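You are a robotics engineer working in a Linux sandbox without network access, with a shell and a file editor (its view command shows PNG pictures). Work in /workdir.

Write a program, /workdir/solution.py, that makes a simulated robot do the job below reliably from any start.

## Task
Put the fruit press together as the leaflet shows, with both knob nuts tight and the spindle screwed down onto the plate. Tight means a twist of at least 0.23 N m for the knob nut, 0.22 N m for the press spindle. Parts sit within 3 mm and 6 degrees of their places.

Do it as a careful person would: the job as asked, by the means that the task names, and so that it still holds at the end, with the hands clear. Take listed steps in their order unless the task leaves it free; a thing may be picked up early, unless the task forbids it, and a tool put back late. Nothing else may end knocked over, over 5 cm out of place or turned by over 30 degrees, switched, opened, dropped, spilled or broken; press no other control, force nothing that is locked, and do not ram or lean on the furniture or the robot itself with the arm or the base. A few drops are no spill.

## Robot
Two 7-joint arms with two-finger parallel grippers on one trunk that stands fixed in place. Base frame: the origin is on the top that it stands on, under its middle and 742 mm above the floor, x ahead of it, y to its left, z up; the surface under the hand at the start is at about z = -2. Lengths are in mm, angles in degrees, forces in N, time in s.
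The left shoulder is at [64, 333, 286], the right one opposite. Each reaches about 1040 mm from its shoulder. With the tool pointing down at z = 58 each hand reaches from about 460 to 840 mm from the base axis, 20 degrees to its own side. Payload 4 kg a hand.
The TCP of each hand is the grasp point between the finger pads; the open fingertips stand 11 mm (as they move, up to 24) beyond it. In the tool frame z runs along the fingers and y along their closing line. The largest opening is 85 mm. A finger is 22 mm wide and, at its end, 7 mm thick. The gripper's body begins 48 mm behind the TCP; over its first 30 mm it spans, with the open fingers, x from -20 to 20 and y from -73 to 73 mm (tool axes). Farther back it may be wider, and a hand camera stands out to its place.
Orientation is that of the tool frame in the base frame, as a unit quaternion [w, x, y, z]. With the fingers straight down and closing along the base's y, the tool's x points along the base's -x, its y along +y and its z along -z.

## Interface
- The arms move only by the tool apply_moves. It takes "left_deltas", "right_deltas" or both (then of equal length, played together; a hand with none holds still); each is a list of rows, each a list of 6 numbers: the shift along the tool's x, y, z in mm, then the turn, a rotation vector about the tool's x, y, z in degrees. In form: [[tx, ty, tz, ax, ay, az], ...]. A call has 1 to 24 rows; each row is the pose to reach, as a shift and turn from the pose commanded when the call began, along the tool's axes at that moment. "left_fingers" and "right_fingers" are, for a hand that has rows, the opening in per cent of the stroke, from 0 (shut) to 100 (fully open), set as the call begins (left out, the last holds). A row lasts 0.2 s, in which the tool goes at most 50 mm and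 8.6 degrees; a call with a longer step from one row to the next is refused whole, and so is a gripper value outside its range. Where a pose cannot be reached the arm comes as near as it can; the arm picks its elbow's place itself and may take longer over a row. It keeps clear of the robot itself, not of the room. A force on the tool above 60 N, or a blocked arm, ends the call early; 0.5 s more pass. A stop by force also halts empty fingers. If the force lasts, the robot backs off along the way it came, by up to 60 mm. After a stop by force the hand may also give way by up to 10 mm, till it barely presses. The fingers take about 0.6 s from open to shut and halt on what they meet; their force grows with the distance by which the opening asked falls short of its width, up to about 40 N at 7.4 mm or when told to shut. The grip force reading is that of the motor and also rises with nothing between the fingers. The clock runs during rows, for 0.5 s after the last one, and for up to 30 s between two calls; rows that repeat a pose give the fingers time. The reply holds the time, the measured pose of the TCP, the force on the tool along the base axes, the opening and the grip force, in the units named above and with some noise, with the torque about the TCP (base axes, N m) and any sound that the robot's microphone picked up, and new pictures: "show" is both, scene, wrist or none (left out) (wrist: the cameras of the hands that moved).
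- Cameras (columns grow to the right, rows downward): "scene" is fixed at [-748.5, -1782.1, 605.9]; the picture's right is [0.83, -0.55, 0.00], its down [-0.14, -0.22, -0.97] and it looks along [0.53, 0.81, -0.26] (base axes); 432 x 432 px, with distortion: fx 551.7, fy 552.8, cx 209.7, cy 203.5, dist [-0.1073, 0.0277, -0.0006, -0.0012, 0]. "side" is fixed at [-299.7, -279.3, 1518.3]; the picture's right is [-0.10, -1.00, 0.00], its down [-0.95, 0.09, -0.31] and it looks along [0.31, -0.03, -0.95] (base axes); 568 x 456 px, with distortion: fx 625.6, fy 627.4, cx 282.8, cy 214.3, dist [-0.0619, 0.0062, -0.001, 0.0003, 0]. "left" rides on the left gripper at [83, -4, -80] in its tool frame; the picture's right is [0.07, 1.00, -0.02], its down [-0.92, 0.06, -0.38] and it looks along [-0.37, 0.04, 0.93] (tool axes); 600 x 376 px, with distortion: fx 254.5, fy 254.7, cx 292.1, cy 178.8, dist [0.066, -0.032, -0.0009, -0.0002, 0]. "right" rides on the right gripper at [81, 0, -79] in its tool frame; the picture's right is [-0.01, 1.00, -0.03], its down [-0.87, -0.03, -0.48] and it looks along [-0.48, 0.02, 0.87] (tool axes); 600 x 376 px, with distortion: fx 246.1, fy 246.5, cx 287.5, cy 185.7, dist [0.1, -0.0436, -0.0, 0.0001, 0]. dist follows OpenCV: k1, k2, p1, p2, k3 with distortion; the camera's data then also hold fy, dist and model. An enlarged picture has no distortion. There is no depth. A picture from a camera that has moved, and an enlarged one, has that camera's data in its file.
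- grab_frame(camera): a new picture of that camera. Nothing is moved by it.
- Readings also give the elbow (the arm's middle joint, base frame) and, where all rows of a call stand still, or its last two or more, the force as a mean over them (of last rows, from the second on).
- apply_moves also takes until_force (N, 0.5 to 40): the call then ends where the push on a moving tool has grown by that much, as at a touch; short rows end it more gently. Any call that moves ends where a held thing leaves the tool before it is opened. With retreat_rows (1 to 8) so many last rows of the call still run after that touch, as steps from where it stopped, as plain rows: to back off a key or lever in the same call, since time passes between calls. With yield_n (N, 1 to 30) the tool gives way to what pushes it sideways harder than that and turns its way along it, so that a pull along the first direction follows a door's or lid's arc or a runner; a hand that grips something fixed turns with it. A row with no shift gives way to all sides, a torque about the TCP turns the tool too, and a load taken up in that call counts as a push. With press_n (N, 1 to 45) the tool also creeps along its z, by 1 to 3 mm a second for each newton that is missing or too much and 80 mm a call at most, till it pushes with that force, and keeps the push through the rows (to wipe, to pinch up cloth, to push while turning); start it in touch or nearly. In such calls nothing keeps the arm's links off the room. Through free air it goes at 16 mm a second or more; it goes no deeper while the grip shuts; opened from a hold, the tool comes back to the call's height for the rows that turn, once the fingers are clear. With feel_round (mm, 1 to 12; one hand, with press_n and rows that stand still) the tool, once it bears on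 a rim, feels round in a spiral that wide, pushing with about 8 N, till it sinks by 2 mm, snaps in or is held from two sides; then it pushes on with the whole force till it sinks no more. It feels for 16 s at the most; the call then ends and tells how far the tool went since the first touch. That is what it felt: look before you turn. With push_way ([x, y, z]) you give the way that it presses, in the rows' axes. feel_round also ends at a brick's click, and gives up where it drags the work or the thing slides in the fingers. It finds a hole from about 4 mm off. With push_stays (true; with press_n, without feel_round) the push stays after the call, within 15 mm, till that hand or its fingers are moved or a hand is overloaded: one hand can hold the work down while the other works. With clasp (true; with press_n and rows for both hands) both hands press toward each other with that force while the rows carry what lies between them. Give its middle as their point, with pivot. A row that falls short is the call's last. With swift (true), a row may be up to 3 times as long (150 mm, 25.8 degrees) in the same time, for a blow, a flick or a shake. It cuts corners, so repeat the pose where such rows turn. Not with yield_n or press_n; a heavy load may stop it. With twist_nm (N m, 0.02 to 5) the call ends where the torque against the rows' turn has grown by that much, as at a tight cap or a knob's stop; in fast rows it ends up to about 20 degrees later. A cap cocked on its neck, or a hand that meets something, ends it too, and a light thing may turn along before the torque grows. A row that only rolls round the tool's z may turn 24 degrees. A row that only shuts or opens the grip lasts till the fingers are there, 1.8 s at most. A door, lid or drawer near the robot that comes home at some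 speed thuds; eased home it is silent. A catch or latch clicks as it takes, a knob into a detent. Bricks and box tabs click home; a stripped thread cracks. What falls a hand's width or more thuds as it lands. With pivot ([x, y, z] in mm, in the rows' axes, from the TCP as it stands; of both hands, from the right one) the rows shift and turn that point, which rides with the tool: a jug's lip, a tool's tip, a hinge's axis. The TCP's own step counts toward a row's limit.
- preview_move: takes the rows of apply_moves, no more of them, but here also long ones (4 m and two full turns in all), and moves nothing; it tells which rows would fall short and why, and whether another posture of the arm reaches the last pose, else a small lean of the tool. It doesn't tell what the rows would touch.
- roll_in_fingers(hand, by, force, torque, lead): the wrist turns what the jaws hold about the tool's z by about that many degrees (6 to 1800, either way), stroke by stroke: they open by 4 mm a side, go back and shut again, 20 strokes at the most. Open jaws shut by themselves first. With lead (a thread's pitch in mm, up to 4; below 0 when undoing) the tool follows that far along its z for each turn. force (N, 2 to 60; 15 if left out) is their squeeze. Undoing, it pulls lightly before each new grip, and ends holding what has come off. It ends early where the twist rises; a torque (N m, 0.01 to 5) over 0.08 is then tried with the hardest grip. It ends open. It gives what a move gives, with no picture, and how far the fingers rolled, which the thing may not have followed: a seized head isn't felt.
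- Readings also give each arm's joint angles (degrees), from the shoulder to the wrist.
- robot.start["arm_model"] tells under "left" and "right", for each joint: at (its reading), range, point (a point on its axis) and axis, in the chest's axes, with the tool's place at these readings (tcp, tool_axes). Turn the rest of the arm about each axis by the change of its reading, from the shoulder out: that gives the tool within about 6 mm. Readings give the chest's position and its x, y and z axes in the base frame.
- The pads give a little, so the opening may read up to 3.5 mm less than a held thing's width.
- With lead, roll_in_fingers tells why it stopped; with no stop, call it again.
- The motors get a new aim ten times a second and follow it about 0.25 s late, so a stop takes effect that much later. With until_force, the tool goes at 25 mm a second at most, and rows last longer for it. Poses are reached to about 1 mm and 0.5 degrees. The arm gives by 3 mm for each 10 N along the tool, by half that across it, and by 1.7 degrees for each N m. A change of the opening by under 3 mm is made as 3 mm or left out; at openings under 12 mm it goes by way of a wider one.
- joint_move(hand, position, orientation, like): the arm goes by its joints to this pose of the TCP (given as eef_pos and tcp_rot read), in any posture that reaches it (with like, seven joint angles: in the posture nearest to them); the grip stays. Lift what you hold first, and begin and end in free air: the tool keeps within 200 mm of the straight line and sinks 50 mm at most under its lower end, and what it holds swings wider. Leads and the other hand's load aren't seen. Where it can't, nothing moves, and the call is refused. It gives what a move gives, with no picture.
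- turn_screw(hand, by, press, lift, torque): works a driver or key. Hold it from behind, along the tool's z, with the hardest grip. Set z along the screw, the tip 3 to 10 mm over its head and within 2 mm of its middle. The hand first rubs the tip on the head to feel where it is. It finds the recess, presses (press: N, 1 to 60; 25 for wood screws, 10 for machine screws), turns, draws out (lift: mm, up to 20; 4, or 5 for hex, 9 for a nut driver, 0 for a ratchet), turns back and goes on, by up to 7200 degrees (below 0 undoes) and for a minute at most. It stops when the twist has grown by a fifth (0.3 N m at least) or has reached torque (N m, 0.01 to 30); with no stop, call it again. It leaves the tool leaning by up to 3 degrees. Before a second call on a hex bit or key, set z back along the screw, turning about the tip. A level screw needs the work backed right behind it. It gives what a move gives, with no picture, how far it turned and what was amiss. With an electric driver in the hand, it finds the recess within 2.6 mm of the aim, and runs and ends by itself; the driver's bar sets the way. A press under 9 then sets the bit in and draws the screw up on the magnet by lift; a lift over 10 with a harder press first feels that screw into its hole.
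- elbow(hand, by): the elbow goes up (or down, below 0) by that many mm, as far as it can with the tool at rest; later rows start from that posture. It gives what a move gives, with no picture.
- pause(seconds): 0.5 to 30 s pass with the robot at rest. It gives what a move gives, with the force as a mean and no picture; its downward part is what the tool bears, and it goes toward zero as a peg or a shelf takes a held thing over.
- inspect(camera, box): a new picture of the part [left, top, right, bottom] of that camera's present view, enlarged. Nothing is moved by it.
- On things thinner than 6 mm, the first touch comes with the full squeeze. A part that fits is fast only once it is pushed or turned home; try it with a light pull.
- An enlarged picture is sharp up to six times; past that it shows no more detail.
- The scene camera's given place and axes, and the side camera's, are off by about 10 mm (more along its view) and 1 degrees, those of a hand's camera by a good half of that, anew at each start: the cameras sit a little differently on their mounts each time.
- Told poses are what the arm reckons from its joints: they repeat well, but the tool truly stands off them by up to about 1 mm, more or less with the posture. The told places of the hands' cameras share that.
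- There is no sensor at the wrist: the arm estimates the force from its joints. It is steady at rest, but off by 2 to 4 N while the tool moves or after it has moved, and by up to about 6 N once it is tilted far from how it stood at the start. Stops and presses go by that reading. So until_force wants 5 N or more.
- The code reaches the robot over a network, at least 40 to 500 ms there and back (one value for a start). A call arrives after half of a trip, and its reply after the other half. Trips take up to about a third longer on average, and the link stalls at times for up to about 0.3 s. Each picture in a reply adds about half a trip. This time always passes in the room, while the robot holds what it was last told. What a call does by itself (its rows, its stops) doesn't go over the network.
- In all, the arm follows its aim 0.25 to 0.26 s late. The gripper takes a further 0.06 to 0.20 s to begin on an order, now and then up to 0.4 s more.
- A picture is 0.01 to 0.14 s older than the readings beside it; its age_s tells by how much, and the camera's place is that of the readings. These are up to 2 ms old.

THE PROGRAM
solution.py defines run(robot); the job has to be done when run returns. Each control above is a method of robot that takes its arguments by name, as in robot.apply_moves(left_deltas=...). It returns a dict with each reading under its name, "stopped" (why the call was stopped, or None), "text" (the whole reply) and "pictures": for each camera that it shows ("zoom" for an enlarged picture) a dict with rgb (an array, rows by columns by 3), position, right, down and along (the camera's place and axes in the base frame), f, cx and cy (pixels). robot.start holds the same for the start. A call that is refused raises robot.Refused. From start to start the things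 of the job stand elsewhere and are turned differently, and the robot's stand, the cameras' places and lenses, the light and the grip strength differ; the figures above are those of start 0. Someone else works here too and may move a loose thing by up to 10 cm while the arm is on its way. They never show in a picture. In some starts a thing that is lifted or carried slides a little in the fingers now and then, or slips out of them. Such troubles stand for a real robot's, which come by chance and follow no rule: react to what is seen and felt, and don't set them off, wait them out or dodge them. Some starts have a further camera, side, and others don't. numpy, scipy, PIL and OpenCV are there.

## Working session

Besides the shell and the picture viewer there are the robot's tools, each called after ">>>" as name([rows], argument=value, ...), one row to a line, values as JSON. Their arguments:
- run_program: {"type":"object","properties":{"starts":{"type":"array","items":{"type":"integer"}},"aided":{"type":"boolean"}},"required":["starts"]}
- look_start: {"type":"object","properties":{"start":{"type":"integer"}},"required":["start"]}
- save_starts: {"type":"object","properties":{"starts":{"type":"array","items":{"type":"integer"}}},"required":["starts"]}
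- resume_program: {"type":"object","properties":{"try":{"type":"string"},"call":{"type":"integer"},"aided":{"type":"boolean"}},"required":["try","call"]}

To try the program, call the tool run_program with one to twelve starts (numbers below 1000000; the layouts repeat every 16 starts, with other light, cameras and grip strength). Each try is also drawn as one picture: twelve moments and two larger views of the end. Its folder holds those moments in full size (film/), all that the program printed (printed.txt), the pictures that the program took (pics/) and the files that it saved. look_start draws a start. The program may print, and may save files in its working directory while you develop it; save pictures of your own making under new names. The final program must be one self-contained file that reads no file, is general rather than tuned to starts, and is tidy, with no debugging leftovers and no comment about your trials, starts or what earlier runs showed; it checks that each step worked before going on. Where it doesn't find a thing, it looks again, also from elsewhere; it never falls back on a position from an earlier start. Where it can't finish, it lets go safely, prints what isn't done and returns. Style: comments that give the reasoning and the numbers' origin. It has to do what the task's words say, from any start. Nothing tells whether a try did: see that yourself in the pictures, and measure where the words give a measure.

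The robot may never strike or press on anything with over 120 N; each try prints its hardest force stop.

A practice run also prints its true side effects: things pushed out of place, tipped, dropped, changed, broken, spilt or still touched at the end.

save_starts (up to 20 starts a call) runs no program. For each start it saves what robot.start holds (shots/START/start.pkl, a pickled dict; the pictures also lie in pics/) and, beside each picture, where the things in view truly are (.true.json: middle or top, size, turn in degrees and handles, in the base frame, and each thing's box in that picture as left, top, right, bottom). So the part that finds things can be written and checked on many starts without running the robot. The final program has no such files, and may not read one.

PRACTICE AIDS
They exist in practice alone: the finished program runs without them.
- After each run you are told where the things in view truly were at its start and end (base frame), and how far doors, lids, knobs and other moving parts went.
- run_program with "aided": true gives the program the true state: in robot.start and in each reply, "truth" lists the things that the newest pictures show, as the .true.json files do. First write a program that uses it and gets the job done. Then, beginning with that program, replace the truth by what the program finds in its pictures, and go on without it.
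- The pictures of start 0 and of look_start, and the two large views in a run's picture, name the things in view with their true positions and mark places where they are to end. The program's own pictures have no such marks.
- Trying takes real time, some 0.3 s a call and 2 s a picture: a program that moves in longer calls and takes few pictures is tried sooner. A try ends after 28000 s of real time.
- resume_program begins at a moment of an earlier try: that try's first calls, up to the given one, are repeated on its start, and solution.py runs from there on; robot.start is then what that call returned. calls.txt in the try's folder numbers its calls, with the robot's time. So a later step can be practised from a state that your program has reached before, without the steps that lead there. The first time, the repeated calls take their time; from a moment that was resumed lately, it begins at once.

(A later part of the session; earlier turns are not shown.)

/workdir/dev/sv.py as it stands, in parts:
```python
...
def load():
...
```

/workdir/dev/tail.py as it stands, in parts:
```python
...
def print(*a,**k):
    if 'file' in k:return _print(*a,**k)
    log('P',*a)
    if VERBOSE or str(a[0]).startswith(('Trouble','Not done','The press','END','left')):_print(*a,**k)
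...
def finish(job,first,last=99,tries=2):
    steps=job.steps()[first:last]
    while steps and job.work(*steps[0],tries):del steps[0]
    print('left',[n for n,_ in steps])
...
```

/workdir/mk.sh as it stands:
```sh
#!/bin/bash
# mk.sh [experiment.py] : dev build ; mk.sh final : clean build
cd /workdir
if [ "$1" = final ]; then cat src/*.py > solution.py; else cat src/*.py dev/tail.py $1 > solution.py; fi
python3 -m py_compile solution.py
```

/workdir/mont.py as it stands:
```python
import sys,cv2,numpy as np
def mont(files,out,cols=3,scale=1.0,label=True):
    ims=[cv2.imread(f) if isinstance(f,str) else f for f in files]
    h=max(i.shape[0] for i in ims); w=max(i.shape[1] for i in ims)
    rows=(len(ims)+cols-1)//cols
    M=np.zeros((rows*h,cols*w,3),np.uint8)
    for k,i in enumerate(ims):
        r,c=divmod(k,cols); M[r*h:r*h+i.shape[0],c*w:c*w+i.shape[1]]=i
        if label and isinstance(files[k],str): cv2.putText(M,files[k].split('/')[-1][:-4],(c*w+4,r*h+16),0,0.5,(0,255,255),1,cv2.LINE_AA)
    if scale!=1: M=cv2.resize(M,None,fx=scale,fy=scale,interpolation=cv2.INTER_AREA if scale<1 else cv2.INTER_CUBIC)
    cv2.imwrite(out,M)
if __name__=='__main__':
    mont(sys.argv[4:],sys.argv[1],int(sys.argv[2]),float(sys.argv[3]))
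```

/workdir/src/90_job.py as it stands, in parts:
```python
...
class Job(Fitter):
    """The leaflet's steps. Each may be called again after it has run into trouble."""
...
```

```bash
cd /workdir && for r in 069_start32 060_start21 058_start17 071_start41 072_start44 072_start46 073_start39 075_start51 049_start8; do f=runs/$r/log.txt; n=$(grep -n "left the tool" $f | head -1 | cut -d: -f1); echo "== $r"; [ -n "$n" ] && head -$n $f | tac | awk '/fingers.: 0.0/{print;exit} {print}' | tac | grep -v " fit " | sed 's/ F .* op/ op/; s/q3.*q7 [-0-9.]*//' | cut -c1-150; done; grep -h "left the tool" runs/069_start32/log.txt | head -1 | sed 's/.*q7//' | cut -c1-500
```

```text
== 069_start32
[190 397s]     apply r (4, [0.0, 0.0, 0.0, 0.0, 0.0, 0.0]) {'right_fingers': 0.0} -> [117.5, -593.0, 107.9] op 9.5 35.2   
[191 399s]     apply r (7, [-16.5, 0.0, -57.7, 0.0, 0.0, 0.0])  -> [117.1, -593.2, 167.9] op 6.8 34.4   
[194 402s]     apply r (7, [-45.5, 0.0, -158.7, 0.0, 0.0, 0.0])  -> [116.9, -593.5, 333.5] op 6.8 33.5   
[195 406s]     joint r   -> [248.1, -428.8, 330.3] op 6.8 34.2   
[196 409s]     joint r   -> [232.6, -280.8, 332.8] op 6.8 34.3   
[197 412s]     apply r (13, [44.1, -0.4, 151.8, 0.0, 0.0, 0.0])  -> [232.4, -281.1, 175.0] op 6.8 34.3   
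[200 415s]     apply r (5, [5.9, -0.0, 20.2, 0.0, 0.0, 0.0])  -> [232.2, -281.1, 153.9] op 6.8 34.3   
[205 417s]     apply r (7, [5.7, -0.0, 19.7, 0.0, 0.0, 0.0]) {'until_force': 12} -> [231.2, -281.0, 146.6] op 6.8 34.0  stopped in row 6 (right hand):
[206 419s]     apply r (4, [-6.5, -1.0, -11.1, -0.9, 1.4, -0.0])  -> [231.1, -283.2, 158.5] op 6.8 34.3   
[210 422s]     apply r (6, [-2.0, -0.3, -0.2, -0.1, 0.0, -0.5])  -> [230.0, -285.6, 159.2] op 6.8 33.5   
[211 423s]     apply r (6, [-0.2, 0.5, -0.2, -0.0, 0.0, -0.2])  -> [230.8, -285.9, 159.5] op 6.8 34.2   
[212 425s]     apply r (9, [6.5, -0.6, 24.8, 0.0, 0.0, 0.0]) {'until_force': 12} -> [230.5, -285.9, 147.2] op 6.8 34.1  stopped in row 7 (right hand):
[213 427s]     apply r (4, [-2.2, 0.2, -12.2, -0.1, -0.6, 0.1])  -> [231.7, -284.7, 159.6] op 6.5 33.3   
[217 430s]     apply r (6, [0.5, -0.7, -0.2, -0.0, 0.0, -0.0])  -> [230.2, -284.7, 159.0] op 6.5 34.0   
[218 431s]     apply r (6, [0.6, 0.4, -0.6, -0.0, 0.0, -0.0])  -> [230.7, -284.0, 159.3] op 6.5 34.1   
[219 433s]     apply r (9, [6.7, -0.5, 24.4, 0.0, 0.0, 0.0]) {'until_force': 12} -> [230.8, -283.2, 147.4] op 6.5 33.5  stopped in row 7 (right hand):
[220 435s]     apply r (4, [-5.0, 0.1, -11.3, 0.0, 0.1, -0.0])  -> [230.2, -285.3, 159.8] op 6.5 33.3   
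[224 437s]     apply r (6, [-0.3, 0.3, 0.3, -0.0, 0.0, -0.1])  -> [231.0, -285.8, 159.5] op 6.5 33.2   
[225 439s]     apply r (9, [6.8, -0.5, 24.7, 0.0, 0.0, 0.0]) {'until_force': 12} -> [230.4, -285.7, 147.9] op 6.0 33.7  stopped in row 7 (right hand):
[226 441s]     apply r (3, [-2.6, 0.4, -11.4, -0.0, 0.1, -0.2])  -> [231.2, -285.4, 159.4] op 6.0 33.2   
[230 443s]     apply r (6, [0.0, -0.8, -0.2, -0.1, 0.0, -0.3])  -> [230.3, -285.3, 158.9] op 6.0 33.4   
[231 445s]     apply r (6, [-0.7, -0.6, -0.3, 0.0, -0.0, 0.0])  -> [229.4, -286.1, 159.4] op 6.0 33.6   
[232 447s]     apply r (9, [6.8, -0.5, 24.6, 0.0, 0.0, 0.0]) {'until_force': 12} -> [229.5, -285.5, 148.2] op 6.0 33.1  stopped in row 7 (right hand):
[233 448s]     apply r (3, [-3.0, 1.5, -11.0, 0.3, -0.3, -0.1])  -> [230.9, -286.2, 158.9] op 5.6 32.3   
[237 451s]     apply r (6, [-0.2, 0.8, -0.4, -0.0, 0.0, -0.0])  -> [232.2, -286.2, 159.1] op 5.6 32.9   
[238 453s]     apply r (9, [6.7, -0.5, 24.3, -0.0, 0.0, 0.0]) {'until_force': 12} -> [231.5, -286.2, 149.3] op 5.6 32.6  stopped in row 7 (right hand)
[239 454s]     apply r (3, [-2.5, -0.9, -10.0, -0.4, -0.2, 0.0])  -> [231.6, -286.3, 159.1] op 5.6 32.5   
[244 457s]     apply r (6, [-1.0, -0.1, -0.5, -0.1, 0.0, -0.5])  -> [230.7, -287.3, 159.8] op 5.6 32.1   
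[245 459s]     apply r (6, [-0.2, 0.6, -0.2, -0.1, 0.0, -0.2])  -> [230.9, -286.8, 160.5] op 5.6 32.4   
[246 461s]     apply r (6, [-0.4, 0.6, 0.3, 0.0, -0.0, 0.1])  -> [232.0, -287.5, 160.2] op 5.6 32.7   
[247 463s]     apply r (9, [6.8, -0.5, 24.8, -0.0, 0.0, -0.0]) {'until_force': 12} -> [231.3, -287.4, 149.3] op 5.3 32.4  stopped in row 6 (right hand
[248 464s]     apply r (4, [2.9, 0.5, -12.2, 0.1, -4.1, 0.1])  -> [232.3, -281.4, 160.4] op 5.3 31.7   
[252 467s]     apply r (6, [-1.4, -0.8, 0.6, -0.1, 0.0, -0.2])  -> [231.4, -282.9, 159.9] op 5.3 32.6   
[253 469s]     apply r (6, [-0.5, -0.2, -0.1, -0.1, 0.0, -0.2])  -> [231.1, -283.1, 160.4] op 5.3 32.5   
[254 470s]     apply r (6, [-0.3, 0.1, 0.2, 0.1, -0.0, 0.2])  -> [231.4, -283.7, 160.4] op 5.3 32.6   
[255 472s]     apply r (9, [8.7, -0.4, 24.3, 0.0, 0.0, 0.0]) {'until_force': 12} -> [230.7, -283.7, 149.4] op 5.3 32.1  stopped in row 6 (right hand):
[255 472s] P Trouble with stave 4: the stave doesn't go in
[256 474s]     apply r (7, [-10.0, 0.6, -28.3, 0.0, 0.0, 0.0])  -> [231.5, -283.5, 179.2] op 4.8 31.2   
[257 477s]     apply r (7, [-53.1, 3.0, -149.6, 0.0, 0.0, 0.0])  -> [231.7, -283.8, 338.7] op 4.8 32.4   
[258 480s]     joint r   -> [245.6, -427.4, 334.4] op 4.8 32.0   
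[259 484s]     joint r   -> [116.5, -591.2, 338.0] op 4.8 31.9   
[260 487s]     apply r (14, [60.7, -3.1, 169.7, 0.0, 0.0, 0.0])  -> [117.1, -591.1, 157.9] op 4.8 32.2   
[263 490s]     apply r (5, [7.1, -0.4, 19.8, 0.0, 0.0, 0.0])  -> [116.9, -591.1, 136.2] op 0.0 24.5  stopped in row 5 (right hand): the held thing lef
== 060_start21
[626 1189s]     apply r (4, [0.0, 0.0, 0.0, 0.0, 0.0, 0.0]) {'right_fingers': 0.0} -> [150.8, 291.8, 21.1] op 32.0 50.1   
[627 1191s]     apply r (7, [-18.8, 0.0, -51.7, 0.0, 0.0, 0.0])  -> [150.4, 291.4, 75.9] op 32.0 49.5   
[629 1194s]     apply r (8, [38.8, 134.5, -136.3, 0.0, 0.0, 0.0])  -> [127.7, 135.1, 190.7] op 32.0 49.9   
[630 1198s]     joint r   -> [201.0, 59.9, 196.8] op 0.0 39.9  stopped (right hand): the held thing left the tool; the commanded pose is now the measu
== 058_start17
[50 165s]     apply l (4, [0.0, 0.0, 0.0, 0.0, 0.0, 0.0]) {'left_fingers': 0.0} -> [374.1, 468.5, 28.8] op 15.9 33.4   
[51 167s]     apply l (7, [0.0, 0.0, -55.0, 0.0, 0.0, 0.0])  -> [374.4, 468.2, 76.7] op 0.0 25.6  stopped in row 6 (left hand): the held thing left th
== 071_start41
[301 667s]     apply r (4, [0.0, 0.0, 0.0, 0.0, 0.0, 0.0]) {'right_fingers': 0.0} -> [339.2, -732.4, 27.9] op 4.0 35.1   
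[302 669s]     apply r (7, [0.0, 0.0, -55.0, 0.0, 0.0, 0.0])  -> [339.6, -732.5, 82.9] op 4.0 34.6   
[304 672s]     apply r (7, [0.0, 0.0, -177.5, 0.0, 0.0, 0.0])  -> [339.1, -732.1, 260.1] op 4.0 34.7   
[305 677s]     joint r   -> [422.0, -187.6, 260.5] op 4.0 34.7   
[306 679s]     apply r (6, [0.7, 2.6, 62.1, -0.0, 0.0, 0.0])  -> [421.7, -187.5, 197.7] op 4.0 34.9   
[308 681s]     apply r (5, [0.2, 1.2, 21.3, 0.7, -0.2, -0.3])  -> [422.6, -187.4, 176.4] op 4.0 34.9   
[310 684s]     apply r (6, [0.2, -0.3, -0.5, 0.0, 0.0, 0.2])  -> [421.7, -187.4, 177.0] op 4.0 35.4   
[311 686s]     apply r (6, [0.2, 0.4, 0.0, 0.0, 0.0, 0.1])  -> [422.4, -186.8, 177.3] op 4.0 34.7   
[312 688s]     apply r (6, [-0.6, -0.2, 0.0, -0.0, -0.0, -0.2])  -> [421.8, -187.3, 177.1] op 4.0 35.4   
[313 690s]     apply r (6, [0.2, 0.4, 0.1, 0.0, 0.0, 0.2])  -> [422.3, -187.9, 177.2] op 4.0 34.6   
[314 692s]     apply r (6, [0.3, 0.9, 16.9, 0.0, 0.0, 0.0]) {'until_force': 12} -> [422.8, -186.6, 162.4] op 4.0 34.1   
[317 696s]     apply r (4, [0.0, 0.0, 0.0, 0.0, 0.0, 0.0]) {'right_fingers': 22.3} -> [422.6, -186.8, 162.4] op 18.8 0.1   
[318 699s]     apply r (7, [-1.1, -3.8, -69.9, 0.0, 0.0, 0.0])  -> [422.0, -187.6, 230.7] op 18.8 0.0   
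[319 701s]     joint r   -> [332.1, -237.2, 280.2] op 18.8 0.2   
[320 703s]     apply r (2, [0.0, 0.0, 0.0, 0.0, 0.0, 0.0]) {'right_fingers': 100.0} -> [332.4, -237.0, 279.9] op 84.8 0.1   
[321 704s]     apply r (4, [27.4, 47.1, 7.3, 0.0, 0.0, 0.0])  -> [387.4, -235.8, 279.6] op 84.8 0.0   
[323 707s]     apply r (5, [-1.6, -95.2, -0.4, 0.0, 0.0, 0.0])  -> [303.7, -189.8, 279.5] op 84.8 0.0   
[325 709s]     apply r (5, [-78.9, 49.1, -21.1, 0.0, 0.0, 0.0])  -> [305.4, -285.2, 279.2] op 84.8 0.0   
[327 712s]     apply r (2, [0.0, 0.0, 0.0, 0.0, 0.0, 0.0])  -> [305.4, -285.1, 279.3] op 84.8 0.1   
[329 714s]     apply r (5, [78.9, -49.1, 21.1, 0.0, 0.0, 0.0])  -> [303.5, -189.1, 279.7] op 84.8 0.0   
[331 717s]     apply r (5, [1.6, 95.2, 0.4, 0.0, 0.0, 0.0])  -> [387.4, -236.4, 279.6] op 84.8 0.0   
[332 717s] P hoop [-4.09 -6.21 13.23] [3.04 3.05] [ 0.65 -0.71] -0.2
[333 720s]     apply r (4, [0.0, 0.0, 0.0, 0.0, 0.0, 0.0]) {'right_fingers': 44.9} -> [387.1, -236.1, 279.7] op 38.0 0.0   
[334 723s]     joint r   -> [399.8, -149.6, 215.2] op 38.0 0.1   
[335 724s]     apply r (2, [0.0, 0.0, 0.0, 0.0, 0.0, 0.0]) {'right_fingers': 44.9} -> [399.9, -149.7, 215.5] op 38.0 0.0   
[336 726s]     apply r (5, [0.0, 0.0, 40.0, 0.0, 0.0, 0.0])  -> [400.3, -149.5, 175.3] op 38.0 0.0   
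[337 730s]     apply r (16, [7.2, -0.4, 34.0, 0.0, 0.0, 0.0]) {'until_force': 24} -> [407.5, -142.7, 148.7] op 38.4 2.2   
[337 730s] P pressed 45 [  7.21   6.82 -16.95] [ 0.6  0.6 15.2]
[338 733s]     apply r (8, [2.7, 0.8, -74.0, 0.0, 0.0, 0.0])  -> [407.6, -142.6, 215.7] op 38.0 0.0   
[339 734s]     apply r (1, [0.1, 0.0, 0.0, 0.0, 0.0, 0.0])  -> [407.5, -142.6, 215.2] op 38.0 0.1   
[340 736s]     joint r   -> [311.2, -215.4, 279.9] op 38.0 0.1   
[341 738s]     apply r (2, [0.0, 0.0, 0.0, 0.0, 0.0, 0.0]) {'right_fingers': 100.0} -> [311.5, -215.2, 279.8] op 85.2 0.0   
[342 740s]     apply r (4, [46.5, 26.6, 12.5, 0.0, 0.0, 0.0])  -> [366.9, -214.2, 278.9] op 85.2 0.0   
[344 742s]     apply r (5, [-47.4, -81.6, -12.7, 0.0, 0.0, 0.0])  -> [282.9, -168.2, 279.4] op 85.2 0.0   
[346 744s]     apply r (5, [-44.6, 83.3, -11.9, 0.0, 0.0, 0.0])  -> [284.6, -263.6, 279.2] op 85.2 0.1   
[348 747s]     apply r (2, [0.0, 0.0, 0.0, 0.0, 0.0, 0.0])  -> [284.5, -263.6, 279.2] op 85.2 0.0   
[350 749s]     apply r (5, [44.6, -83.3, 11.9, 0.0, 0.0, 0.0])  -> [282.8, -167.8, 279.3] op 85.2 0.1   
[352 752s]     apply r (5, [47.4, 81.6, 12.7, 0.0, 0.0, 0.0])  -> [366.5, -214.7, 279.2] op 85.2 0.1   
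[353 752s] P hoop [ 0.41 -1.66  1.43] [ 0.4  -1.99] [ 0.61 -0.98] -1.0
[354 754s]     apply r (4, [0.0, 0.0, 0.0, 0.0, 0.0, 0.0]) {'right_fingers': 44.9} -> [366.1, -214.5, 279.3] op 38.8 0.0   
[355 759s]     joint r   -> [362.1, -250.7, 202.0] op 38.8 0.1   
[356 760s]     apply r (2, [0.0, 0.0, 0.0, 0.0, 0.0, 0.0]) {'right_fingers': 44.9} -> [362.1, -250.7, 202.2] op 38.8 0.1   
[357 762s]     apply r (5, [0.0, 0.0, 40.0, 0.0, 0.0, 0.0])  -> [362.2, -250.5, 161.8] op 38.8 0.0   
[358 765s]     apply r (10, [0.2, 0.1, 22.2, 0.0, 0.0, 0.0]) {'until_force': 30} -> [363.5, -250.4, 148.5] op 37.2 3.7   
[358 765s] P pressed -90 [ 1.33  0.2  -3.43] [-2.  -0.8 21.5]
[359 767s]     apply r (7, [-0.0, 1.3, -62.2, 0.0, 0.0, 0.0])  -> [362.5, -250.3, 166.8] op 39.2 0.1  stopped in row 4 (right hand): the held thing le
== 072_start44
[616 1244s]     apply r (4, [0.0, 0.0, 0.0, 0.0, 0.0, 0.0]) {'right_fingers': 0.0} -> [223.8, 57.6, 27.8] op 34.4 44.2   
[617 1246s]     apply r (7, [0.0, 0.0, -55.0, 0.0, 0.0, 0.0])  -> [224.0, 57.6, 83.2] op 0.0 20.8  stopped in row 7 (right hand): the held thing left 
== 072_start46
[800 1386s]     apply r (4, [0.0, 0.0, 0.0, 0.0, 0.0, 0.0]) {'right_fingers': 0.0} -> [47.5, 165.5, 22.6] op 30.8 78.0   
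[801 1388s]     apply r (7, [9.6, 0.0, -54.2, 0.0, 0.0, 0.0])  -> [47.6, 165.5, 77.9] op 30.8 77.7   
[803 1390s]     joint r   -> [145.1, 143.5, 77.4] op 0.0 40.1  stopped (right hand): the held thing left the tool; the commanded pose is now the measu
== 073_start39
[53 159s]     apply r (4, [0.0, 0.0, 0.0, 0.0, 0.0, 0.0]) {'right_fingers': 0.0} -> [339.6, 50.0, 29.0] op 15.2 59.2   
[54 161s]     apply r (7, [4.8, 0.0, -54.8, 0.0, 0.0, 0.0])  -> [340.5, 50.2, 84.1] op 15.2 59.1   
[56 163s]     apply r (7, [15.3, 0.0, -174.5, 0.0, 0.0, 0.0])  -> [340.0, 49.8, 258.7] op 0.0 42.2  stopped in row 7 (right hand): the held thing left
== 075_start51
[400 796s]     apply l (4, [0.0, 0.0, 0.0, 0.0, 0.0, 0.0]) {'left_fingers': 0.0} -> [227.8, -158.0, 33.4] op 4.1 90.9   
[401 798s]     apply l (7, [0.0, 0.0, -55.0, 0.0, 0.0, 0.0])  -> [228.2, -158.1, 87.9] op 4.1 90.9   
[404 801s]     apply l (7, [0.0, 0.0, -176.1, 0.0, 0.0, 0.0])  -> [227.9, -158.0, 264.1] op 4.1 91.0   
[405 804s]     joint l   -> [403.8, 279.7, 264.3] op 4.1 91.0   
[406 806s]     apply l (6, [0.4, -0.4, 60.1, 0.0, -0.0, 0.0])  -> [403.2, 279.8, 203.7] op 4.1 91.0   
[408 808s]     apply l (5, [0.2, -0.2, 21.4, -0.4, -0.1, -0.1])  -> [403.7, 280.0, 182.6] op 4.1 91.2   
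[411 811s]     apply l (6, [0.1, 0.3, -0.4, 0.0, -0.0, 0.1])  -> [403.2, 279.8, 183.1] op 4.1 91.2   
[412 813s]     apply l (6, [0.1, -0.2, 17.0, 0.0, -0.0, 0.0]) {'until_force': 12} -> [406.2, 278.5, 169.7] op 4.1 91.0   
[416 817s]     apply l (4, [0.0, 0.0, 0.0, 0.0, -0.0, 0.0]) {'left_fingers': 22.3} -> [405.9, 278.6, 170.0] op 18.9 0.1   
[417 819s]     apply l (7, [-0.5, 0.9, -70.0, 0.0, -0.0, 0.0])  -> [403.6, 279.7, 236.4] op 18.9 0.1   
[418 821s]     joint l   -> [310.9, 335.5, 283.1] op 18.9 0.1   
[419 823s]     apply l (2, [0.0, 0.0, 0.0, 0.0, 0.0, 0.0]) {'left_fingers': 100.0} -> [311.1, 335.5, 282.9] op 85.1 0.0   
[420 824s]     apply l (4, [28.5, -46.4, 7.6, 0.0, 0.0, 0.0])  -> [366.3, 332.3, 282.7] op 85.1 0.0   
[422 826s]     apply l (5, [-81.6, 44.1, -21.9, 0.0, 0.0, 0.0])  -> [285.4, 383.9, 282.9] op 85.1 0.0   
[424 828s]     apply l (5, [77.7, 51.1, 20.8, 0.0, 0.0, 0.0])  -> [281.2, 288.7, 282.8] op 85.1 0.0   
[426 830s]     apply l (2, [0.0, 0.0, 0.0, 0.0, 0.0, 0.0])  -> [281.3, 289.0, 282.8] op 85.1 0.1   
[428 832s]     apply l (5, [-77.7, -51.1, -20.8, 0.0, 0.0, 0.0])  -> [285.6, 384.2, 283.5] op 85.1 0.1   
[430 834s]     apply l (5, [81.6, -44.1, 21.9, 0.0, 0.0, 0.0])  -> [365.5, 332.3, 283.0] op 85.1 0.0   
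[431 834s] P hoop [-2.06 -4.02  4.98] [-0.16  7.68] [0.61 1.13] 0.6
[432 837s]     apply l (4, [0.0, 0.0, 0.0, 0.0, 0.0, 0.0]) {'left_fingers': 45.0} -> [365.5, 332.2, 282.9] op 38.5 0.4   
[433 838s]     joint l   -> [343.3, 336.6, 215.4] op 38.5 0.1   
[434 840s]     apply l (2, [0.0, 0.0, 0.0, 0.0, 0.0, 0.0]) {'left_fingers': 45.0} -> [343.5, 336.8, 215.8] op 38.5 0.1   
[435 841s]     apply l (5, [0.0, 0.0, 40.0, 0.0, 0.0, 0.0])  -> [343.8, 336.7, 176.2] op 38.5 0.0   
[436 845s]     apply l (15, [-5.2, -2.5, 28.5, 0.0, 0.0, 0.0]) {'until_force': 24} -> [351.0, 341.5, 165.0] op 38.9 0.9  stopped in row 14 (left hand)
[436 845s] P pressed 92 [ 7.13  4.83 -1.11] [ 0.3 -0.2  6.2]
[437 847s]     apply l (6, [0.4, -0.4, -51.1, -0.4, -0.4, -0.1])  -> [350.3, 341.2, 213.9] op 38.5 0.8   
[438 848s]     apply l (1, [0.3, 0.7, 0.0, 0.0, 0.0, 0.0])  -> [350.2, 341.1, 213.9] op 38.5 0.1   
[439 849s]     joint l   -> [326.1, 341.9, 283.5] op 38.5 0.1   
[440 851s]     apply l (2, [0.0, 0.0, 0.0, 0.0, 0.0, 0.0]) {'left_fingers': 100.0} -> [326.2, 342.2, 283.2] op 85.1 0.0   
[441 852s]     apply l (4, [15.9, -52.5, 4.3, 0.0, 0.0, 0.0])  -> [381.7, 339.9, 283.1] op 85.1 0.0   
[443 854s]     apply l (5, [-67.8, 64.4, -18.2, 0.0, 0.0, 0.0])  -> [300.4, 390.5, 283.7] op 85.1 0.0   
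[445 856s]     apply l (5, [87.8, 28.5, 23.5, 0.0, 0.0, 0.0])  -> [296.7, 295.1, 283.2] op 85.1 0.1   
[447 858s]     apply l (2, [0.0, 0.0, 0.0, 0.0, 0.0, 0.0])  -> [296.8, 295.4, 283.1] op 85.1 0.1   
[449 860s]     apply l (5, [-87.8, -28.5, -23.5, 0.0, 0.0, 0.0])  -> [300.7, 390.9, 282.6] op 85.1 0.1   
[451 862s]     apply l (5, [67.8, -64.4, 18.2, 0.0, 0.0, 0.0])  -> [381.7, 338.6, 282.9] op 85.1 0.0   
[452 862s] P hoop [3.49 1.65 4.38] [-5.23  1.85] [0.59 1.12] -0.6
[453 865s]     apply l (4, [0.0, 0.0, 0.0, 0.0, 0.0, 0.0]) {'left_fingers': 45.0} -> [381.4, 338.9, 282.9] op 38.5 0.0   
[454 871s]     joint l   -> [286.7, 285.0, 213.3] op 38.5 0.2   
[455 872s]     apply l (2, [0.0, 0.0, 0.0, 0.0, 0.0, 0.0]) {'left_fingers': 45.0} -> [286.7, 285.0, 213.2] op 38.5 0.0   
[456 874s]     apply l (5, [0.0, 0.0, 40.0, 0.0, 0.0, 0.0])  -> [287.0, 285.6, 173.9] op 38.5 0.0   
[457 878s]     apply l (13, [-2.5, 0.6, 27.8, 0.0, 0.0, 0.0]) {'until_force': 30} -> [284.6, 285.2, 155.4] op 38.5 0.1  stopped in row 13 (left hand):
[457 878s] P pressed -180 [-2.15 -0.37 -8.22] [0.4 0.1 0.7]
[458 880s]     apply l (6, [0.1, 0.2, -58.2, 0.2, -0.1, 0.2])  -> [283.4, 285.0, 213.9] op 38.5 0.5   
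[459 880s]     apply l (1, [-1.2, 0.3, 0.0, 0.0, 0.0, 0.0])  -> [283.4, 284.7, 213.6] op 38.5 0.2   
[460 882s]     joint l   -> [281.0, 280.4, 283.2] op 38.5 0.0   
[461 884s]     apply l (2, [0.0, 0.0, 0.0, 0.0, 0.0, 0.0]) {'left_fingers': 100.0} -> [281.2, 280.3, 283.0] op 85.1 0.1   
[462 885s]     apply l (4, [53.1, 2.3, 14.2, 0.0, 0.0, 0.0])  -> [336.3, 278.3, 282.9] op 85.1 0.0   
[464 887s]     apply l (5, [-77.7, -51.1, -20.8, 0.0, 0.0, 0.0])  -> [255.5, 328.9, 283.1] op 85.1 0.1   
[466 889s]     apply l (5, [-3.9, 95.2, -1.0, 0.0, 0.0, 0.0])  -> [251.0, 233.4, 283.0] op 85.1 0.0   
[468 891s]     apply l (2, [0.0, 0.0, 0.0, 0.0, 0.0, 0.0])  -> [251.0, 233.8, 283.0] op 85.1 0.0   
[470 893s]     apply l (5, [3.9, -95.2, 1.0, 0.0, 0.0, 0.0])  -> [255.3, 329.1, 282.8] op 85.1 0.1   
[472 895s]     apply l (5, [77.7, 51.1, 20.8, 0.0, 0.0, 0.0])  -> [336.0, 277.3, 282.7] op 85.1 0.0   
[473 895s] P hoop [ 1.75 -4.05 -4.28] [0.87 7.47] [1.04 1.15] 0.3
[474 898s]     apply l (4, [0.0, 0.0, 0.0, 0.0, 0.0, 0.0]) {'left_fingers': 45.0} -> [335.7, 277.5, 282.8] op 38.9 0.1   
[475 902s]     joint l   -> [347.9, 336.7, 206.7] op 38.9 0.0   
[476 903s]     apply l (2, [0.0, 0.0, 0.0, 0.0, 0.0, 0.0]) {'left_fingers': 45.0} -> [347.9, 336.6, 206.8] op 38.9 0.1   
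[477 905s]     apply l (5, [0.0, 0.0, 40.0, 0.0, 0.0, 0.0])  -> [347.2, 336.3, 166.4] op 38.9 0.2   
[478 908s]     apply l (11, [1.0, -0.2, 22.8, 0.0, 0.0, 0.0]) {'until_force': 36} -> [349.3, 339.7, 157.7] op 37.7 1.1  stopped in row 11 (left hand):
[478 908s] P pressed 89 [1.85 2.96 0.99] [0.4 2.1 4. ]
[479 910s]     apply l (5, [0.2, 0.1, -49.0, 0.1, -0.2, -0.3])  -> [348.9, 339.6, 205.5] op 37.7 0.1   
[480 911s]     apply l (1, [-0.1, -0.4, 0.0, 0.0, 0.0, 0.0])  -> [349.1, 339.5, 205.2] op 37.7 0.0   
[481 914s]     joint l   -> [300.3, 235.7, 283.5] op 37.7 0.0   
[482 915s]     apply l (2, [0.0, 0.0, 0.0, 0.0, 0.0, 0.0]) {'left_fingers': 100.0} -> [300.5, 235.9, 283.2] op 85.1 0.1   
[483 917s]     apply l (4, [35.9, 40.5, 9.6, 0.0, 0.0, 0.0])  -> [355.7, 234.1, 283.1] op 85.1 0.1   
[485 919s]     apply l (5, [-20.0, -93.0, -5.4, 0.0, 0.0, 0.0])  -> [274.8, 284.8, 282.8] op 85.1 0.0   
[487 921s]     apply l (5, [-67.8, 64.4, -18.2, 0.0, 0.0, 0.0])  -> [270.6, 189.1, 283.2] op 85.1 0.0   
[489 923s]     apply l (2, [0.0, 0.0, 0.0, 0.0, 0.0, 0.0])  -> [270.7, 189.5, 283.3] op 85.1 0.1   
[491 925s]     apply l (5, [67.8, -64.4, 18.2, 0.0, 0.0, 0.0])  -> [274.0, 284.8, 282.7] op 85.1 0.1   
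[493 927s]     apply l (5, [20.0, 93.0, 5.4, 0.0, 0.0, 0.0])  -> [355.5, 233.5, 282.6] op 85.1 0.1   
[494 927s] P hoop [ 1.62 -4.45 -3.61] [0.09 6.63] [1.06 0.94] 0.4
[495 929s]     apply l (4, [0.0, 0.0, 0.0, 0.0, 0.0, 0.0]) {'left_fingers': 45.0} -> [355.3, 233.6, 282.7] op 38.9 0.1   
[496 931s]     joint l   -> [347.6, 337.2, 206.6] op 38.9 0.5   
[497 932s]     apply l (2, [0.0, 0.0, 0.0, 0.0, 0.0, 0.0]) {'left_fingers': 45.0} -> [347.8, 336.9, 206.8] op 38.9 0.0   
[498 934s]     apply l (5, [0.0, 0.0, 40.0, 0.0, 0.0, 0.0])  -> [347.1, 337.2, 166.4] op 38.9 0.0   
[499 938s]     apply l (11, [1.1, -0.1, 24.0, 0.0, 0.0, 0.0]) {'until_force': 40} -> [349.0, 340.1, 156.2] op 38.5 8.4   
[499 938s] P pressed 89 [ 1.41  3.29 -0.51] [-3.6  5.3 37.9]
[500 939s]     apply l (7, [2.3, 1.4, -64.0, 0.0, 0.0, 0.0])  -> [347.4, 338.8, 175.1] op 37.7 0.0  stopped in row 4 (left hand): the held thing left 
== 049_start8
[404 855s]     apply r (4, [0.0, 0.0, 0.0, 0.0, 0.0, 0.0]) {'right_fingers': 0.0} -> [335.4, 247.2, 89.1] op 23.9 63.2   
[405 857s]     apply r (7, [0.0, 0.0, -55.0, 0.0, 0.0, 0.0])  -> [334.8, 246.8, 143.8] op 23.9 63.0   
[408 861s]     apply r (6, [0.0, 0.0, -144.9, 0.0, 0.0, 0.0])  -> [335.3, 246.4, 288.6] op 23.9 62.9   
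[409 863s]     joint r   -> [375.9, 187.6, 305.5] op 0.0 50.8  stopped (right hand): the held thing left the tool; the commanded pose is now the measu
 -27.9 stopped in row 5 (right hand): the held thing left the tool; the commanded pose is now the measured one ['stopped in row 5 (right hand): the held thing left the tool; the commanded pose is now the measured one']
```

```bash
cd /workdir && cat > dev/st2.py <<'E'
def main(robot):
    job=Job(robot);finish(job,0,10,2)
E
./mk.sh dev/st2.py; cat dev/f.py; sed -n 1,40p dev/data.py
```

```text
from data import *
import data
_R=_NONE=None
class _U(pickle.Unpickler):
    def persistent_load(s,n):return globals()[n]
def fits(run):
    F={}
    with open(f'/workdir/runs/{run}/fits.pkl','rb') as f:
        while True:
            try:d=_U(f).load()
            except EOFError:return F
            d['view'].rgb=cv2.imdecode(d['view'].rgb,1)[:,:,::-1].copy();F[d['n']]=d
def ck(run,name):return _U(open(f'/workdir/runs/{run}/ck_{name}.pkl','rb')).load()
import glob,pickle,os,sys,json,time
src=''.join(open(f).read() for f in sorted(glob.glob('/workdir/src/*.py')))
exec(compile(src,'src','exec'))
sys.path.append('/workdir')
from mont import mont
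np.set_printoptions(suppress=True,precision=2,linewidth=200)
def load(run):
    L=pickle.load(open(f'{run}/log.pkl','rb'))
    for c in L:
        if c['rgb'].ndim<3:c['rgb']=cv2.imdecode(c['rgb'],1)
    return L
SUR={int(r.split('start')[1]):r for r in glob.glob('/workdir/runs/00[89]_start*')}
def mounts(k,force=False):
    f=f'/workdir/dev/mount{k}.npy'
    if force or not os.path.exists(f):
        L=load(SUR[k]);M=[]
        for a in('left','right'):
            t=time.time();V=[View(c,Pose(),Pose(c['p'],c['R'])) for c in L if c['arm']==a]
            m,n=calibrate(V);M.append(np.r_[m.p,turn_vector(m.R)]);print(k,a,M[-1],n,round(time.time()-t,1))
        np.save(f,M)
    return {a:Pose(x[:3],turn(*x[3:])) for a,x in zip(('left','right'),np.load(f))}
def views(k,run=None):
    M=mounts(k);V=[]
    for c in load(run or SUR[k]):
        v=View(c,M[c['arm']],Pose(c['p'],c['R']));v.tag=c['tag'];v.arm=c['arm'];v.truth=c.get('truth');V.append(v)
    return V
def tri(obs):
    A=np.zeros((3,3));b=np.zeros(3)
    for v,uv in obs:
        d=v.eye.R@v.rays(np.array([uv]))[0];Q=np.eye(3)-np.outer(d,d);A+=Q;b+=Q@v.eye.p
    P=np.linalg.solve(A,b);return P,np.array([np.linalg.norm(v.project(P)-uv) for v,uv in obs])
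def onz(v,uv,z):
    d=v.eye.R@v.rays(np.array([uv]))[0];return v.eye.p+d*(z-v.eye.p[2])/d[2]
def filev(f,mount):
    c=json.load(open(f[:-4]+'.json'));c['rgb']=cv2.imread(f)[:,:,::-1].copy();return View(c,mount,None)
def ortho(v,pose,half,res):
    g=np.mgrid[-half[1]:half[1]:res,-half[0]:half[0]:res]
    return v.colours(v.project(pose(np.stack([g[1],-g[0],0*g[0]],-1)))).astype(np.uint8)[:,:,::-1].copy()
def draw(v,o,sup=None,z=1):
    im=cv2.resize(v.rgb[:,:,::-1],None,fx=z,fy=z,interpolation=cv2.INTER_CUBIC).copy()
```

>>> run_program(starts=[2000,2003], aided=true)

```text
start 2000: the program ran to its end; ended at 563 s after 295 calls; force stops 0; side effects: none; picture: runs/078_start2000/film.png
truly, at the start (base frame, mm): stave ring middle [200.0, -766.0, 9.0], turned -91.0 degrees; stave middle [139.0, -482.0, 57.0], turned 49.0 degrees; stave middle [109.0, -518.0, 57.0], turned 49.0 degrees; stave middle [78.0, -553.0, 57.0], turned 49.0 degrees; stave middle [48.0, -588.0, 57.0], turned 49.0 degrees; stave middle [183.0, -520.0, 57.0], turned -128.0 degrees; stave middle [152.0, -555.0, 57.0], turned -131.0 degrees; stave middle [122.0, -591.0, 57.0], turned -131.0 degrees; stave middle [92.0, -626.0, 57.0], turned -131.0 degrees; iron hoop middle [304.0, -48.0, 8.0], turned -105.0 degrees; pressing plate middle [340.0, 133.0, 46.0], turned -63.0 degrees; cross beam middle [122.0, -67.0, 13.0], turned -95.0 degrees; knob nut middle [155.0, 217.0, 6.0], turned -84.0 degrees; knob nut middle [258.0, 179.0, 6.0], turned -114.0 degrees; press spindle middle [293.0, -550.0, 48.0], turned 132.0 degrees; leaflet middle [498.0, -239.0, 138.0], turned -90.0 degrees
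truly, at the end (base frame, mm): stave ring middle [288.0, -290.0, 33.0], turned -93.0 degrees; stave middle [329.0, -292.0, 82.0], turned -94.0 degrees; stave middle [240.0, -324.0, 82.0], turned 131.0 degrees; stave middle [312.0, -328.0, 82.0], turned -139.0 degrees; stave middle [275.0, -340.0, 82.0], turned 176.0 degrees; stave middle [316.0, -255.0, 82.0], turned -48.0 degrees; stave middle [244.0, -251.0, 82.0], turned 42.0 degrees; stave middle [227.0, -286.0, 82.0], turned 87.0 degrees; stave middle [281.0, -238.0, 82.0], turned -3.0 degrees; iron hoop middle [304.0, -48.0, 8.0], turned -105.0 degrees; pressing plate middle [340.0, 133.0, 46.0], turned -63.0 degrees; cross beam middle [122.0, -67.0, 13.0], turned -95.0 degrees; knob nut middle [155.0, 217.0, 6.0], turned -84.0 degrees; knob nut middle [258.0, 179.0, 6.0], turned -114.0 degrees; press spindle middle [293.0, -550.0, 48.0], turned 132.0 degrees; leaflet middle [498.0, -239.0, 138.0], turned -90.0 degrees
Trouble with the stave ring: the stave ring has to be looked for
left []
END ring:1.4/0 stave8:2.0/0 hoop:264.8/0 plate:428.5/0 beam:312.3/0 nut2:464.5/0 spindle:294.7/0

start 2003: the program ran to its end; ended at 547 s after 283 calls; force stops 0; side effects: none; picture: runs/078_start2003/film.png
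truly, at the start (base frame, mm): stave ring middle [328.0, 536.0, 8.0], turned -80.0 degrees; stave middle [126.0, 158.0, 59.0], turned 90.0 degrees; stave middle [126.0, 109.0, 59.0], turned 90.0 degrees; stave middle [126.0, 60.0, 59.0], turned 90.0 degrees; stave middle [125.0, 12.0, 59.0], turned 90.0 degrees; stave middle [187.0, 158.0, 59.0], turned -91.0 degrees; stave middle [187.0, 109.0, 59.0], turned -90.0 degrees; stave middle [187.0, 60.0, 59.0], turned -90.0 degrees; stave middle [186.0, 11.0, 59.0], turned -90.0 degrees; iron hoop middle [198.0, -107.0, 8.0], turned -79.0 degrees; pressing plate middle [388.0, 660.0, 47.0], turned -96.0 degrees; cross beam middle [120.0, 592.0, 13.0], turned -99.0 degrees; knob nut middle [199.0, 781.0, 6.0], turned -71.0 degrees; knob nut middle [311.0, 777.0, 6.0], turned -99.0 degrees; press spindle middle [468.0, 46.0, 50.0], turned 52.0 degrees; spindle block middle [468.0, 46.0, 17.0], turned -77.0 degrees
truly, at the end (base frame, mm): stave ring middle [356.0, 282.0, 34.0], turned -92.0 degrees; stave middle [291.0, 284.0, 85.0], turned 87.0 degrees; stave middle [306.0, 245.0, 85.0], turned 132.0 degrees; stave middle [382.0, 242.0, 85.0], turned -138.0 degrees; stave middle [343.0, 228.0, 85.0], turned 177.0 degrees; stave middle [399.0, 281.0, 85.0], turned -93.0 degrees; stave middle [385.0, 319.0, 85.0], turned -47.0 degrees; stave middle [308.0, 322.0, 85.0], turned 42.0 degrees; stave middle [347.0, 336.0, 85.0], turned -3.0 degrees; iron hoop middle [198.0, -107.0, 8.0], turned -79.0 degrees; pressing plate middle [388.0, 660.0, 47.0], turned -96.0 degrees; cross beam middle [120.0, 592.0, 13.0], turned -99.0 degrees; knob nut middle [199.0, 781.0, 6.0], turned -71.0 degrees; knob nut middle [311.0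, 777.0, 6.0], turned -99.0 degrees; press spindle middle [468.0, 46.0, 50.0], turned 52.0 degrees; stave rack middle [156.0, 85.0, 8.0], turned -90.0 degrees
left []
END ring:1.8/0 stave8:2.1/0 hoop:430.2/0 plate:383.9/0 beam:416.2/0 nut2:465.0/0 spindle:301.8/0
```

```bash
cd /workdir && for r in 2000 2003; do f=runs/077_start$r/calls.txt; n=$(grep -n grab_frame $f | head -1 | cut -d: -f1); echo "== $r"; sed -n "$((n-17)),$((n))p" $f | awk '{printf "%s:%s:%s ", $1,$2,substr($4,1,4)}'; echo; ls runs/077_start$r/pics | grep png | tail -n +40 | awk '!/zoom/{c++} c<=2' | tail -9 | tr '\n' ' '; echo; done
```

```text
== 2000
210:443.9:join 211:445.9:appl 212:445.9:insp 213:448.2:appl 214:448.3:insp 215:450.7:appl 216:452.5:appl 217:454.5:appl 218:454.6:insp 219:454.7:insp 220:457.1:appl 221:460.2:join 222:462.3:join 223:463.9:appl 224:467.1:appl 225:470.4:join 226:471.9:appl 227:472.0:grab 
228_zoom.png 229_zoom.png 230_zoom.png 236_zoom.png 239_zoom.png 245_zoom.png 247_zoom.png 251_zoom.png 252_zoom.png 
== 2003
260:538.1:appl 261:538.3:insp 262:543.0:join 263:544.1:appl 264:544.3:insp 265:546.8:appl 266:547.0:insp 267:549.7:appl 268:551.6:appl 269:553.8:appl 270:554.0:insp 271:555.9:appl 272:557.5:join 273:559.5:appl 274:562.8:appl 275:566.9:join 276:568.6:appl 277:568.9:grab 
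068_zoom.png 072_zoom.png 077_zoom.png 079_zoom.png 084_zoom.png 087_zoom.png 092_zoom.png 094_zoom.png 099_zoom.png 
```

```bash
cd /workdir && python3 mont.py v/a.png 4 0.5 runs/077_start2000/pics/{214,218}_zoom.png runs/077_start2000/pics/227_*.png runs/077_start2000/pics/230_zoom.png runs/077_start2003/pics/{266,270}_zoom.png runs/077_start2003/pics/277_*.png runs/077_start2003/pics/278_zoom.png; for f in runs/077_start2000/pics/{214,218}_zoom.json runs/077_start2003/pics/{266,270}_zoom.json; do python3 -c "import json,sys;d=json.load(open('$f'));print(d['position'])"; done
```

```text
[133.1, -576.9, 256.3]
[444.7, 294.6, 216.5][ WARN:0@0.016] global loadsave.cpp:275 findDecoder imread_('runs/077_start2000/pics/218_zoom.png'): can't open/read file: check file path/integrity
[ WARN:0@0.016] global loadsave.cpp:275 findDecoder imread_('runs/077_start2000/pics/227_*.png'): can't open/read file: check file path/integrity
[ WARN:0@0.030] global loadsave.cpp:275 findDecoder imread_('runs/077_start2003/pics/270_zoom.png'): can't open/read file: check file path/integrity
[ WARN:0@0.030] global loadsave.cpp:275 findDecoder imread_('runs/077_start2003/pics/277_*.png'): can't open/read file: check file path/integrity
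[ WARN:0@0.030] global loadsave.cpp:275 findDecoder imread_('runs/077_start2003/pics/278_zoom.png'): can't open/read file: check file path/integrity
Traceback (most recent call last):
  File "/workdir/mont.py", line 13, in <module>
    mont(sys.argv[4:],sys.argv[1],int(sys.argv[2]),float(sys.argv[3]))
    ~~~~^^^^^^^^^^^^^^^^^^^^^^^^^^^^^^^^^^^^^^^^^^^^^^^^^^^^^^^^^^^^^^
  File "/workdir/mont.py", line 4, in mont
    h=max(i.shape[0] for i in ims); w=max(i.shape[1] for i in ims)
  File "/workdir/mont.py", line 4, in <genexpr>
    h=max(i.shape[0] for i in ims); w=max(i.shape[1] for i in ims)
          ^^^^^^^
AttributeError: 'NoneType' object has no attribute 'shape'
Traceback (most recent call last):
  File "<string>", line 1, in <module>
    import json,sys;d=json.load(open('runs/077_start2000/pics/218_zoom.json'));print(d['position'])
                                ~~~~^^^^^^^^^^^^^^^^^^^^^^^^^^^^^^^^^^^^^^^^^
FileNotFoundError: [Errno 2] No such file or directory: 'runs/077_start2000/pics/218_zoom.json'
Traceback (most recent call last):
  File "<string>", line 1, in <module>
    import json,sys;d=json.load(open('runs/077_start2003/pics/270_zoom.json'));print(d['position'])
                                ~~~~^^^^^^^^^^^^^^^^^^^^^^^^^^^^^^^^^^^^^^^^^
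FileNotFoundError: [Errno 2] No such file or directory: 'runs/077_start2003/pics/270_zoom.json'
```

View /workdir/v/a.png

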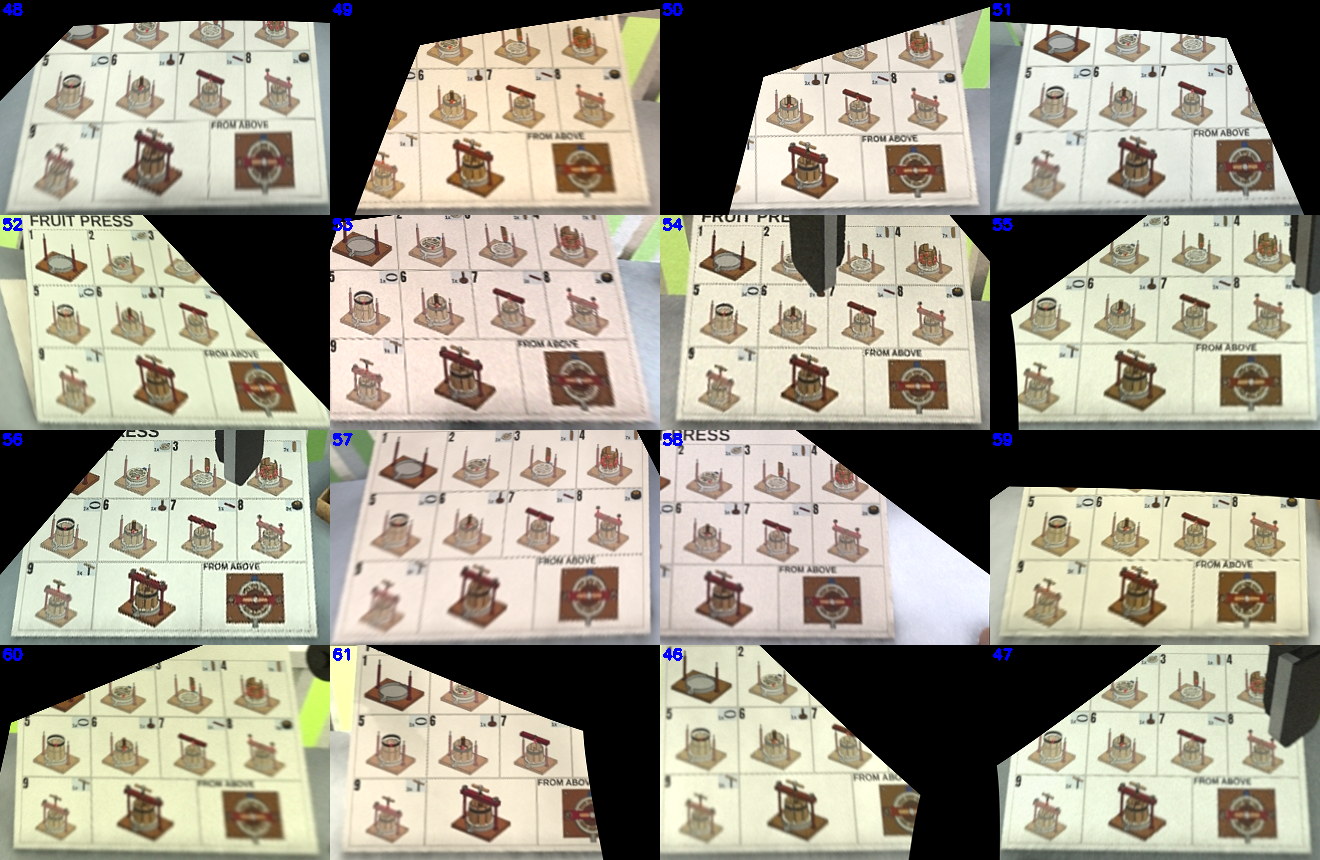

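```bash
cd /workdir && ls runs/077_start2000/pics | grep png | awk -F_ '$1>205 && $1<232' | tr '\n' ' '; echo; ls runs/077_start2003/pics | grep png | awk -F_ '$1>255 && $1<282' | tr '\n' ' '; echo; ls runs/077_start2000/pics | wc -l;  ls runs/077_start2003/pics | wc -l
```

```text
208_zoom.png 214_zoom.png 216_zoom.png 220_zoom.png 221_zoom.png 226_zoom.png 228_zoom.png 229_zoom.png 230_zoom.png 
260_zoom.png 262_zoom.png 263_zoom.png 266_zoom.png 269_zoom.png 274_zoom.png 276_zoom.png 280_zoom.png 281_zoom.png 
288
1494
```

```bash
cd /workdir && for r in 2000 2003; do f=runs/077_start$r/calls.txt; n=$(grep -n grab_frame $f | head -1 | cut -d: -f1); k=$(head -$n $f | grep -c inspect); L=($(ls runs/077_start$r/pics/*zoom.png | sort -V)); echo $r $k; eval "A$r='${L[@]:$((k-3)):5}'"; done; python3 mont.py v/a.png 5 0.45 $A2000 $A2003
```

```text
2000 62
2003 91
```

View /workdir/v/a.png

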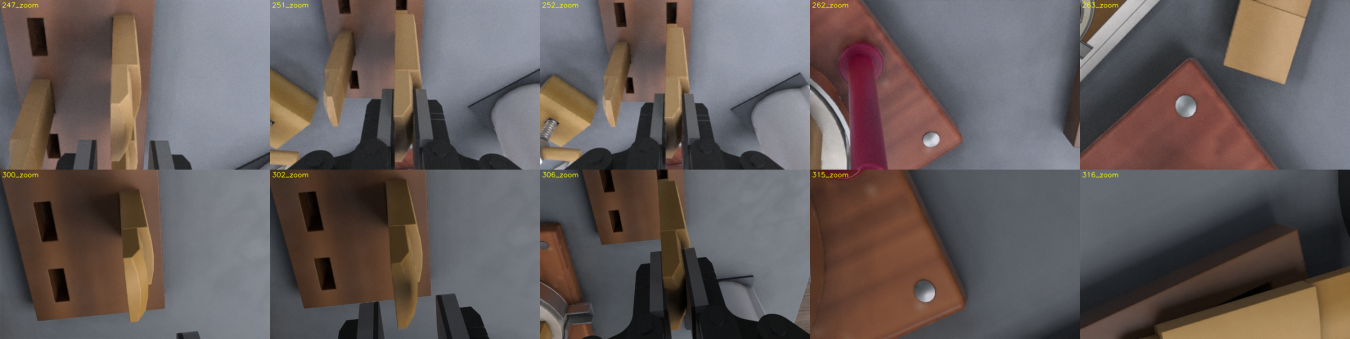

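```bash
cd /workdir && cat > dev/sl2.py <<'E'
import re,glob,numpy as np,collections
D=collections.defaultdict(list)
for f in sorted(glob.glob('/workdir/runs/0[5-7]*/log.txt')):
    tcp=None;cur=None;last=None
    for l in open(f):
        m=re.search(r'-> \[([-\d., ]+)\] F',l)
        if m:
            tcp=np.array(eval('['+m.group(1)+']'))
            if "_fingers': 0.0" in l and last is not None and cur is None and took:cur=[took,tcp[2]-last[2],0];took=None
            elif cur and('until_force' in l or 'press_n' in l or 'left the tool' in l):
                D[cur[0]].append((99 if 'left the tool' in l else round(cur[2]),f.split('/')[3][:3]+'/'+f.split('start')[1][:-8]));cur=None
        if 'TAKE' in l:took=re.search(r'TAKE ([a-z ]+) \[',l).group(1);cur=None
        if 'STEP' in l:took=None
        m=re.search(r'fit \d+ ([a-z ]+?) (HELD)? ([\d.]+) .* at \[([-\d. e]+)\]',l)
        if m:
            last=np.array(m.group(4).split(),float)
            if m.group(2) and cur and float(m.group(3))>.55:cur[2]=tcp[2]-last[2]-cur[1]
for k,v in D.items():print(k,len(v),sorted(a for a,_ in v if abs(a)>2))
E
python3 dev/sl2.py
```

```text
stave ring 81 [3, 4, 4, 5, 11, 99, 99, 99, 99]
stave 590 [-45, -44, -42, -10, -8, -8, -8, -7, -6, -6, -5, -4, -4, -4, -3, -3, -3, -3, -3, 3, 3, 3, 3, 3, 4, 4, 4, 5, 5, 5, 5, 6, 9, 17, 99]
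iron hoop 64 [-3, 3, 3, 4, 4]
pressing plate 108 [-30, -24, -24, -21, -3, 3, 3, 3, 3, 3, 4, 5, 6, 8, 9, 9, 11, 15, 15, 99, 99, 99, 99, 99]
cross beam 70 [-19, -19, -18, 3, 3, 99, 99, 99, 99]
knob nut 137 [-23, -19, -9, -7, -5, -5, -5, -5, -4, -3, 3, 4, 99, 99, 99, 99, 99, 99, 99]
press spindle 55 []
```

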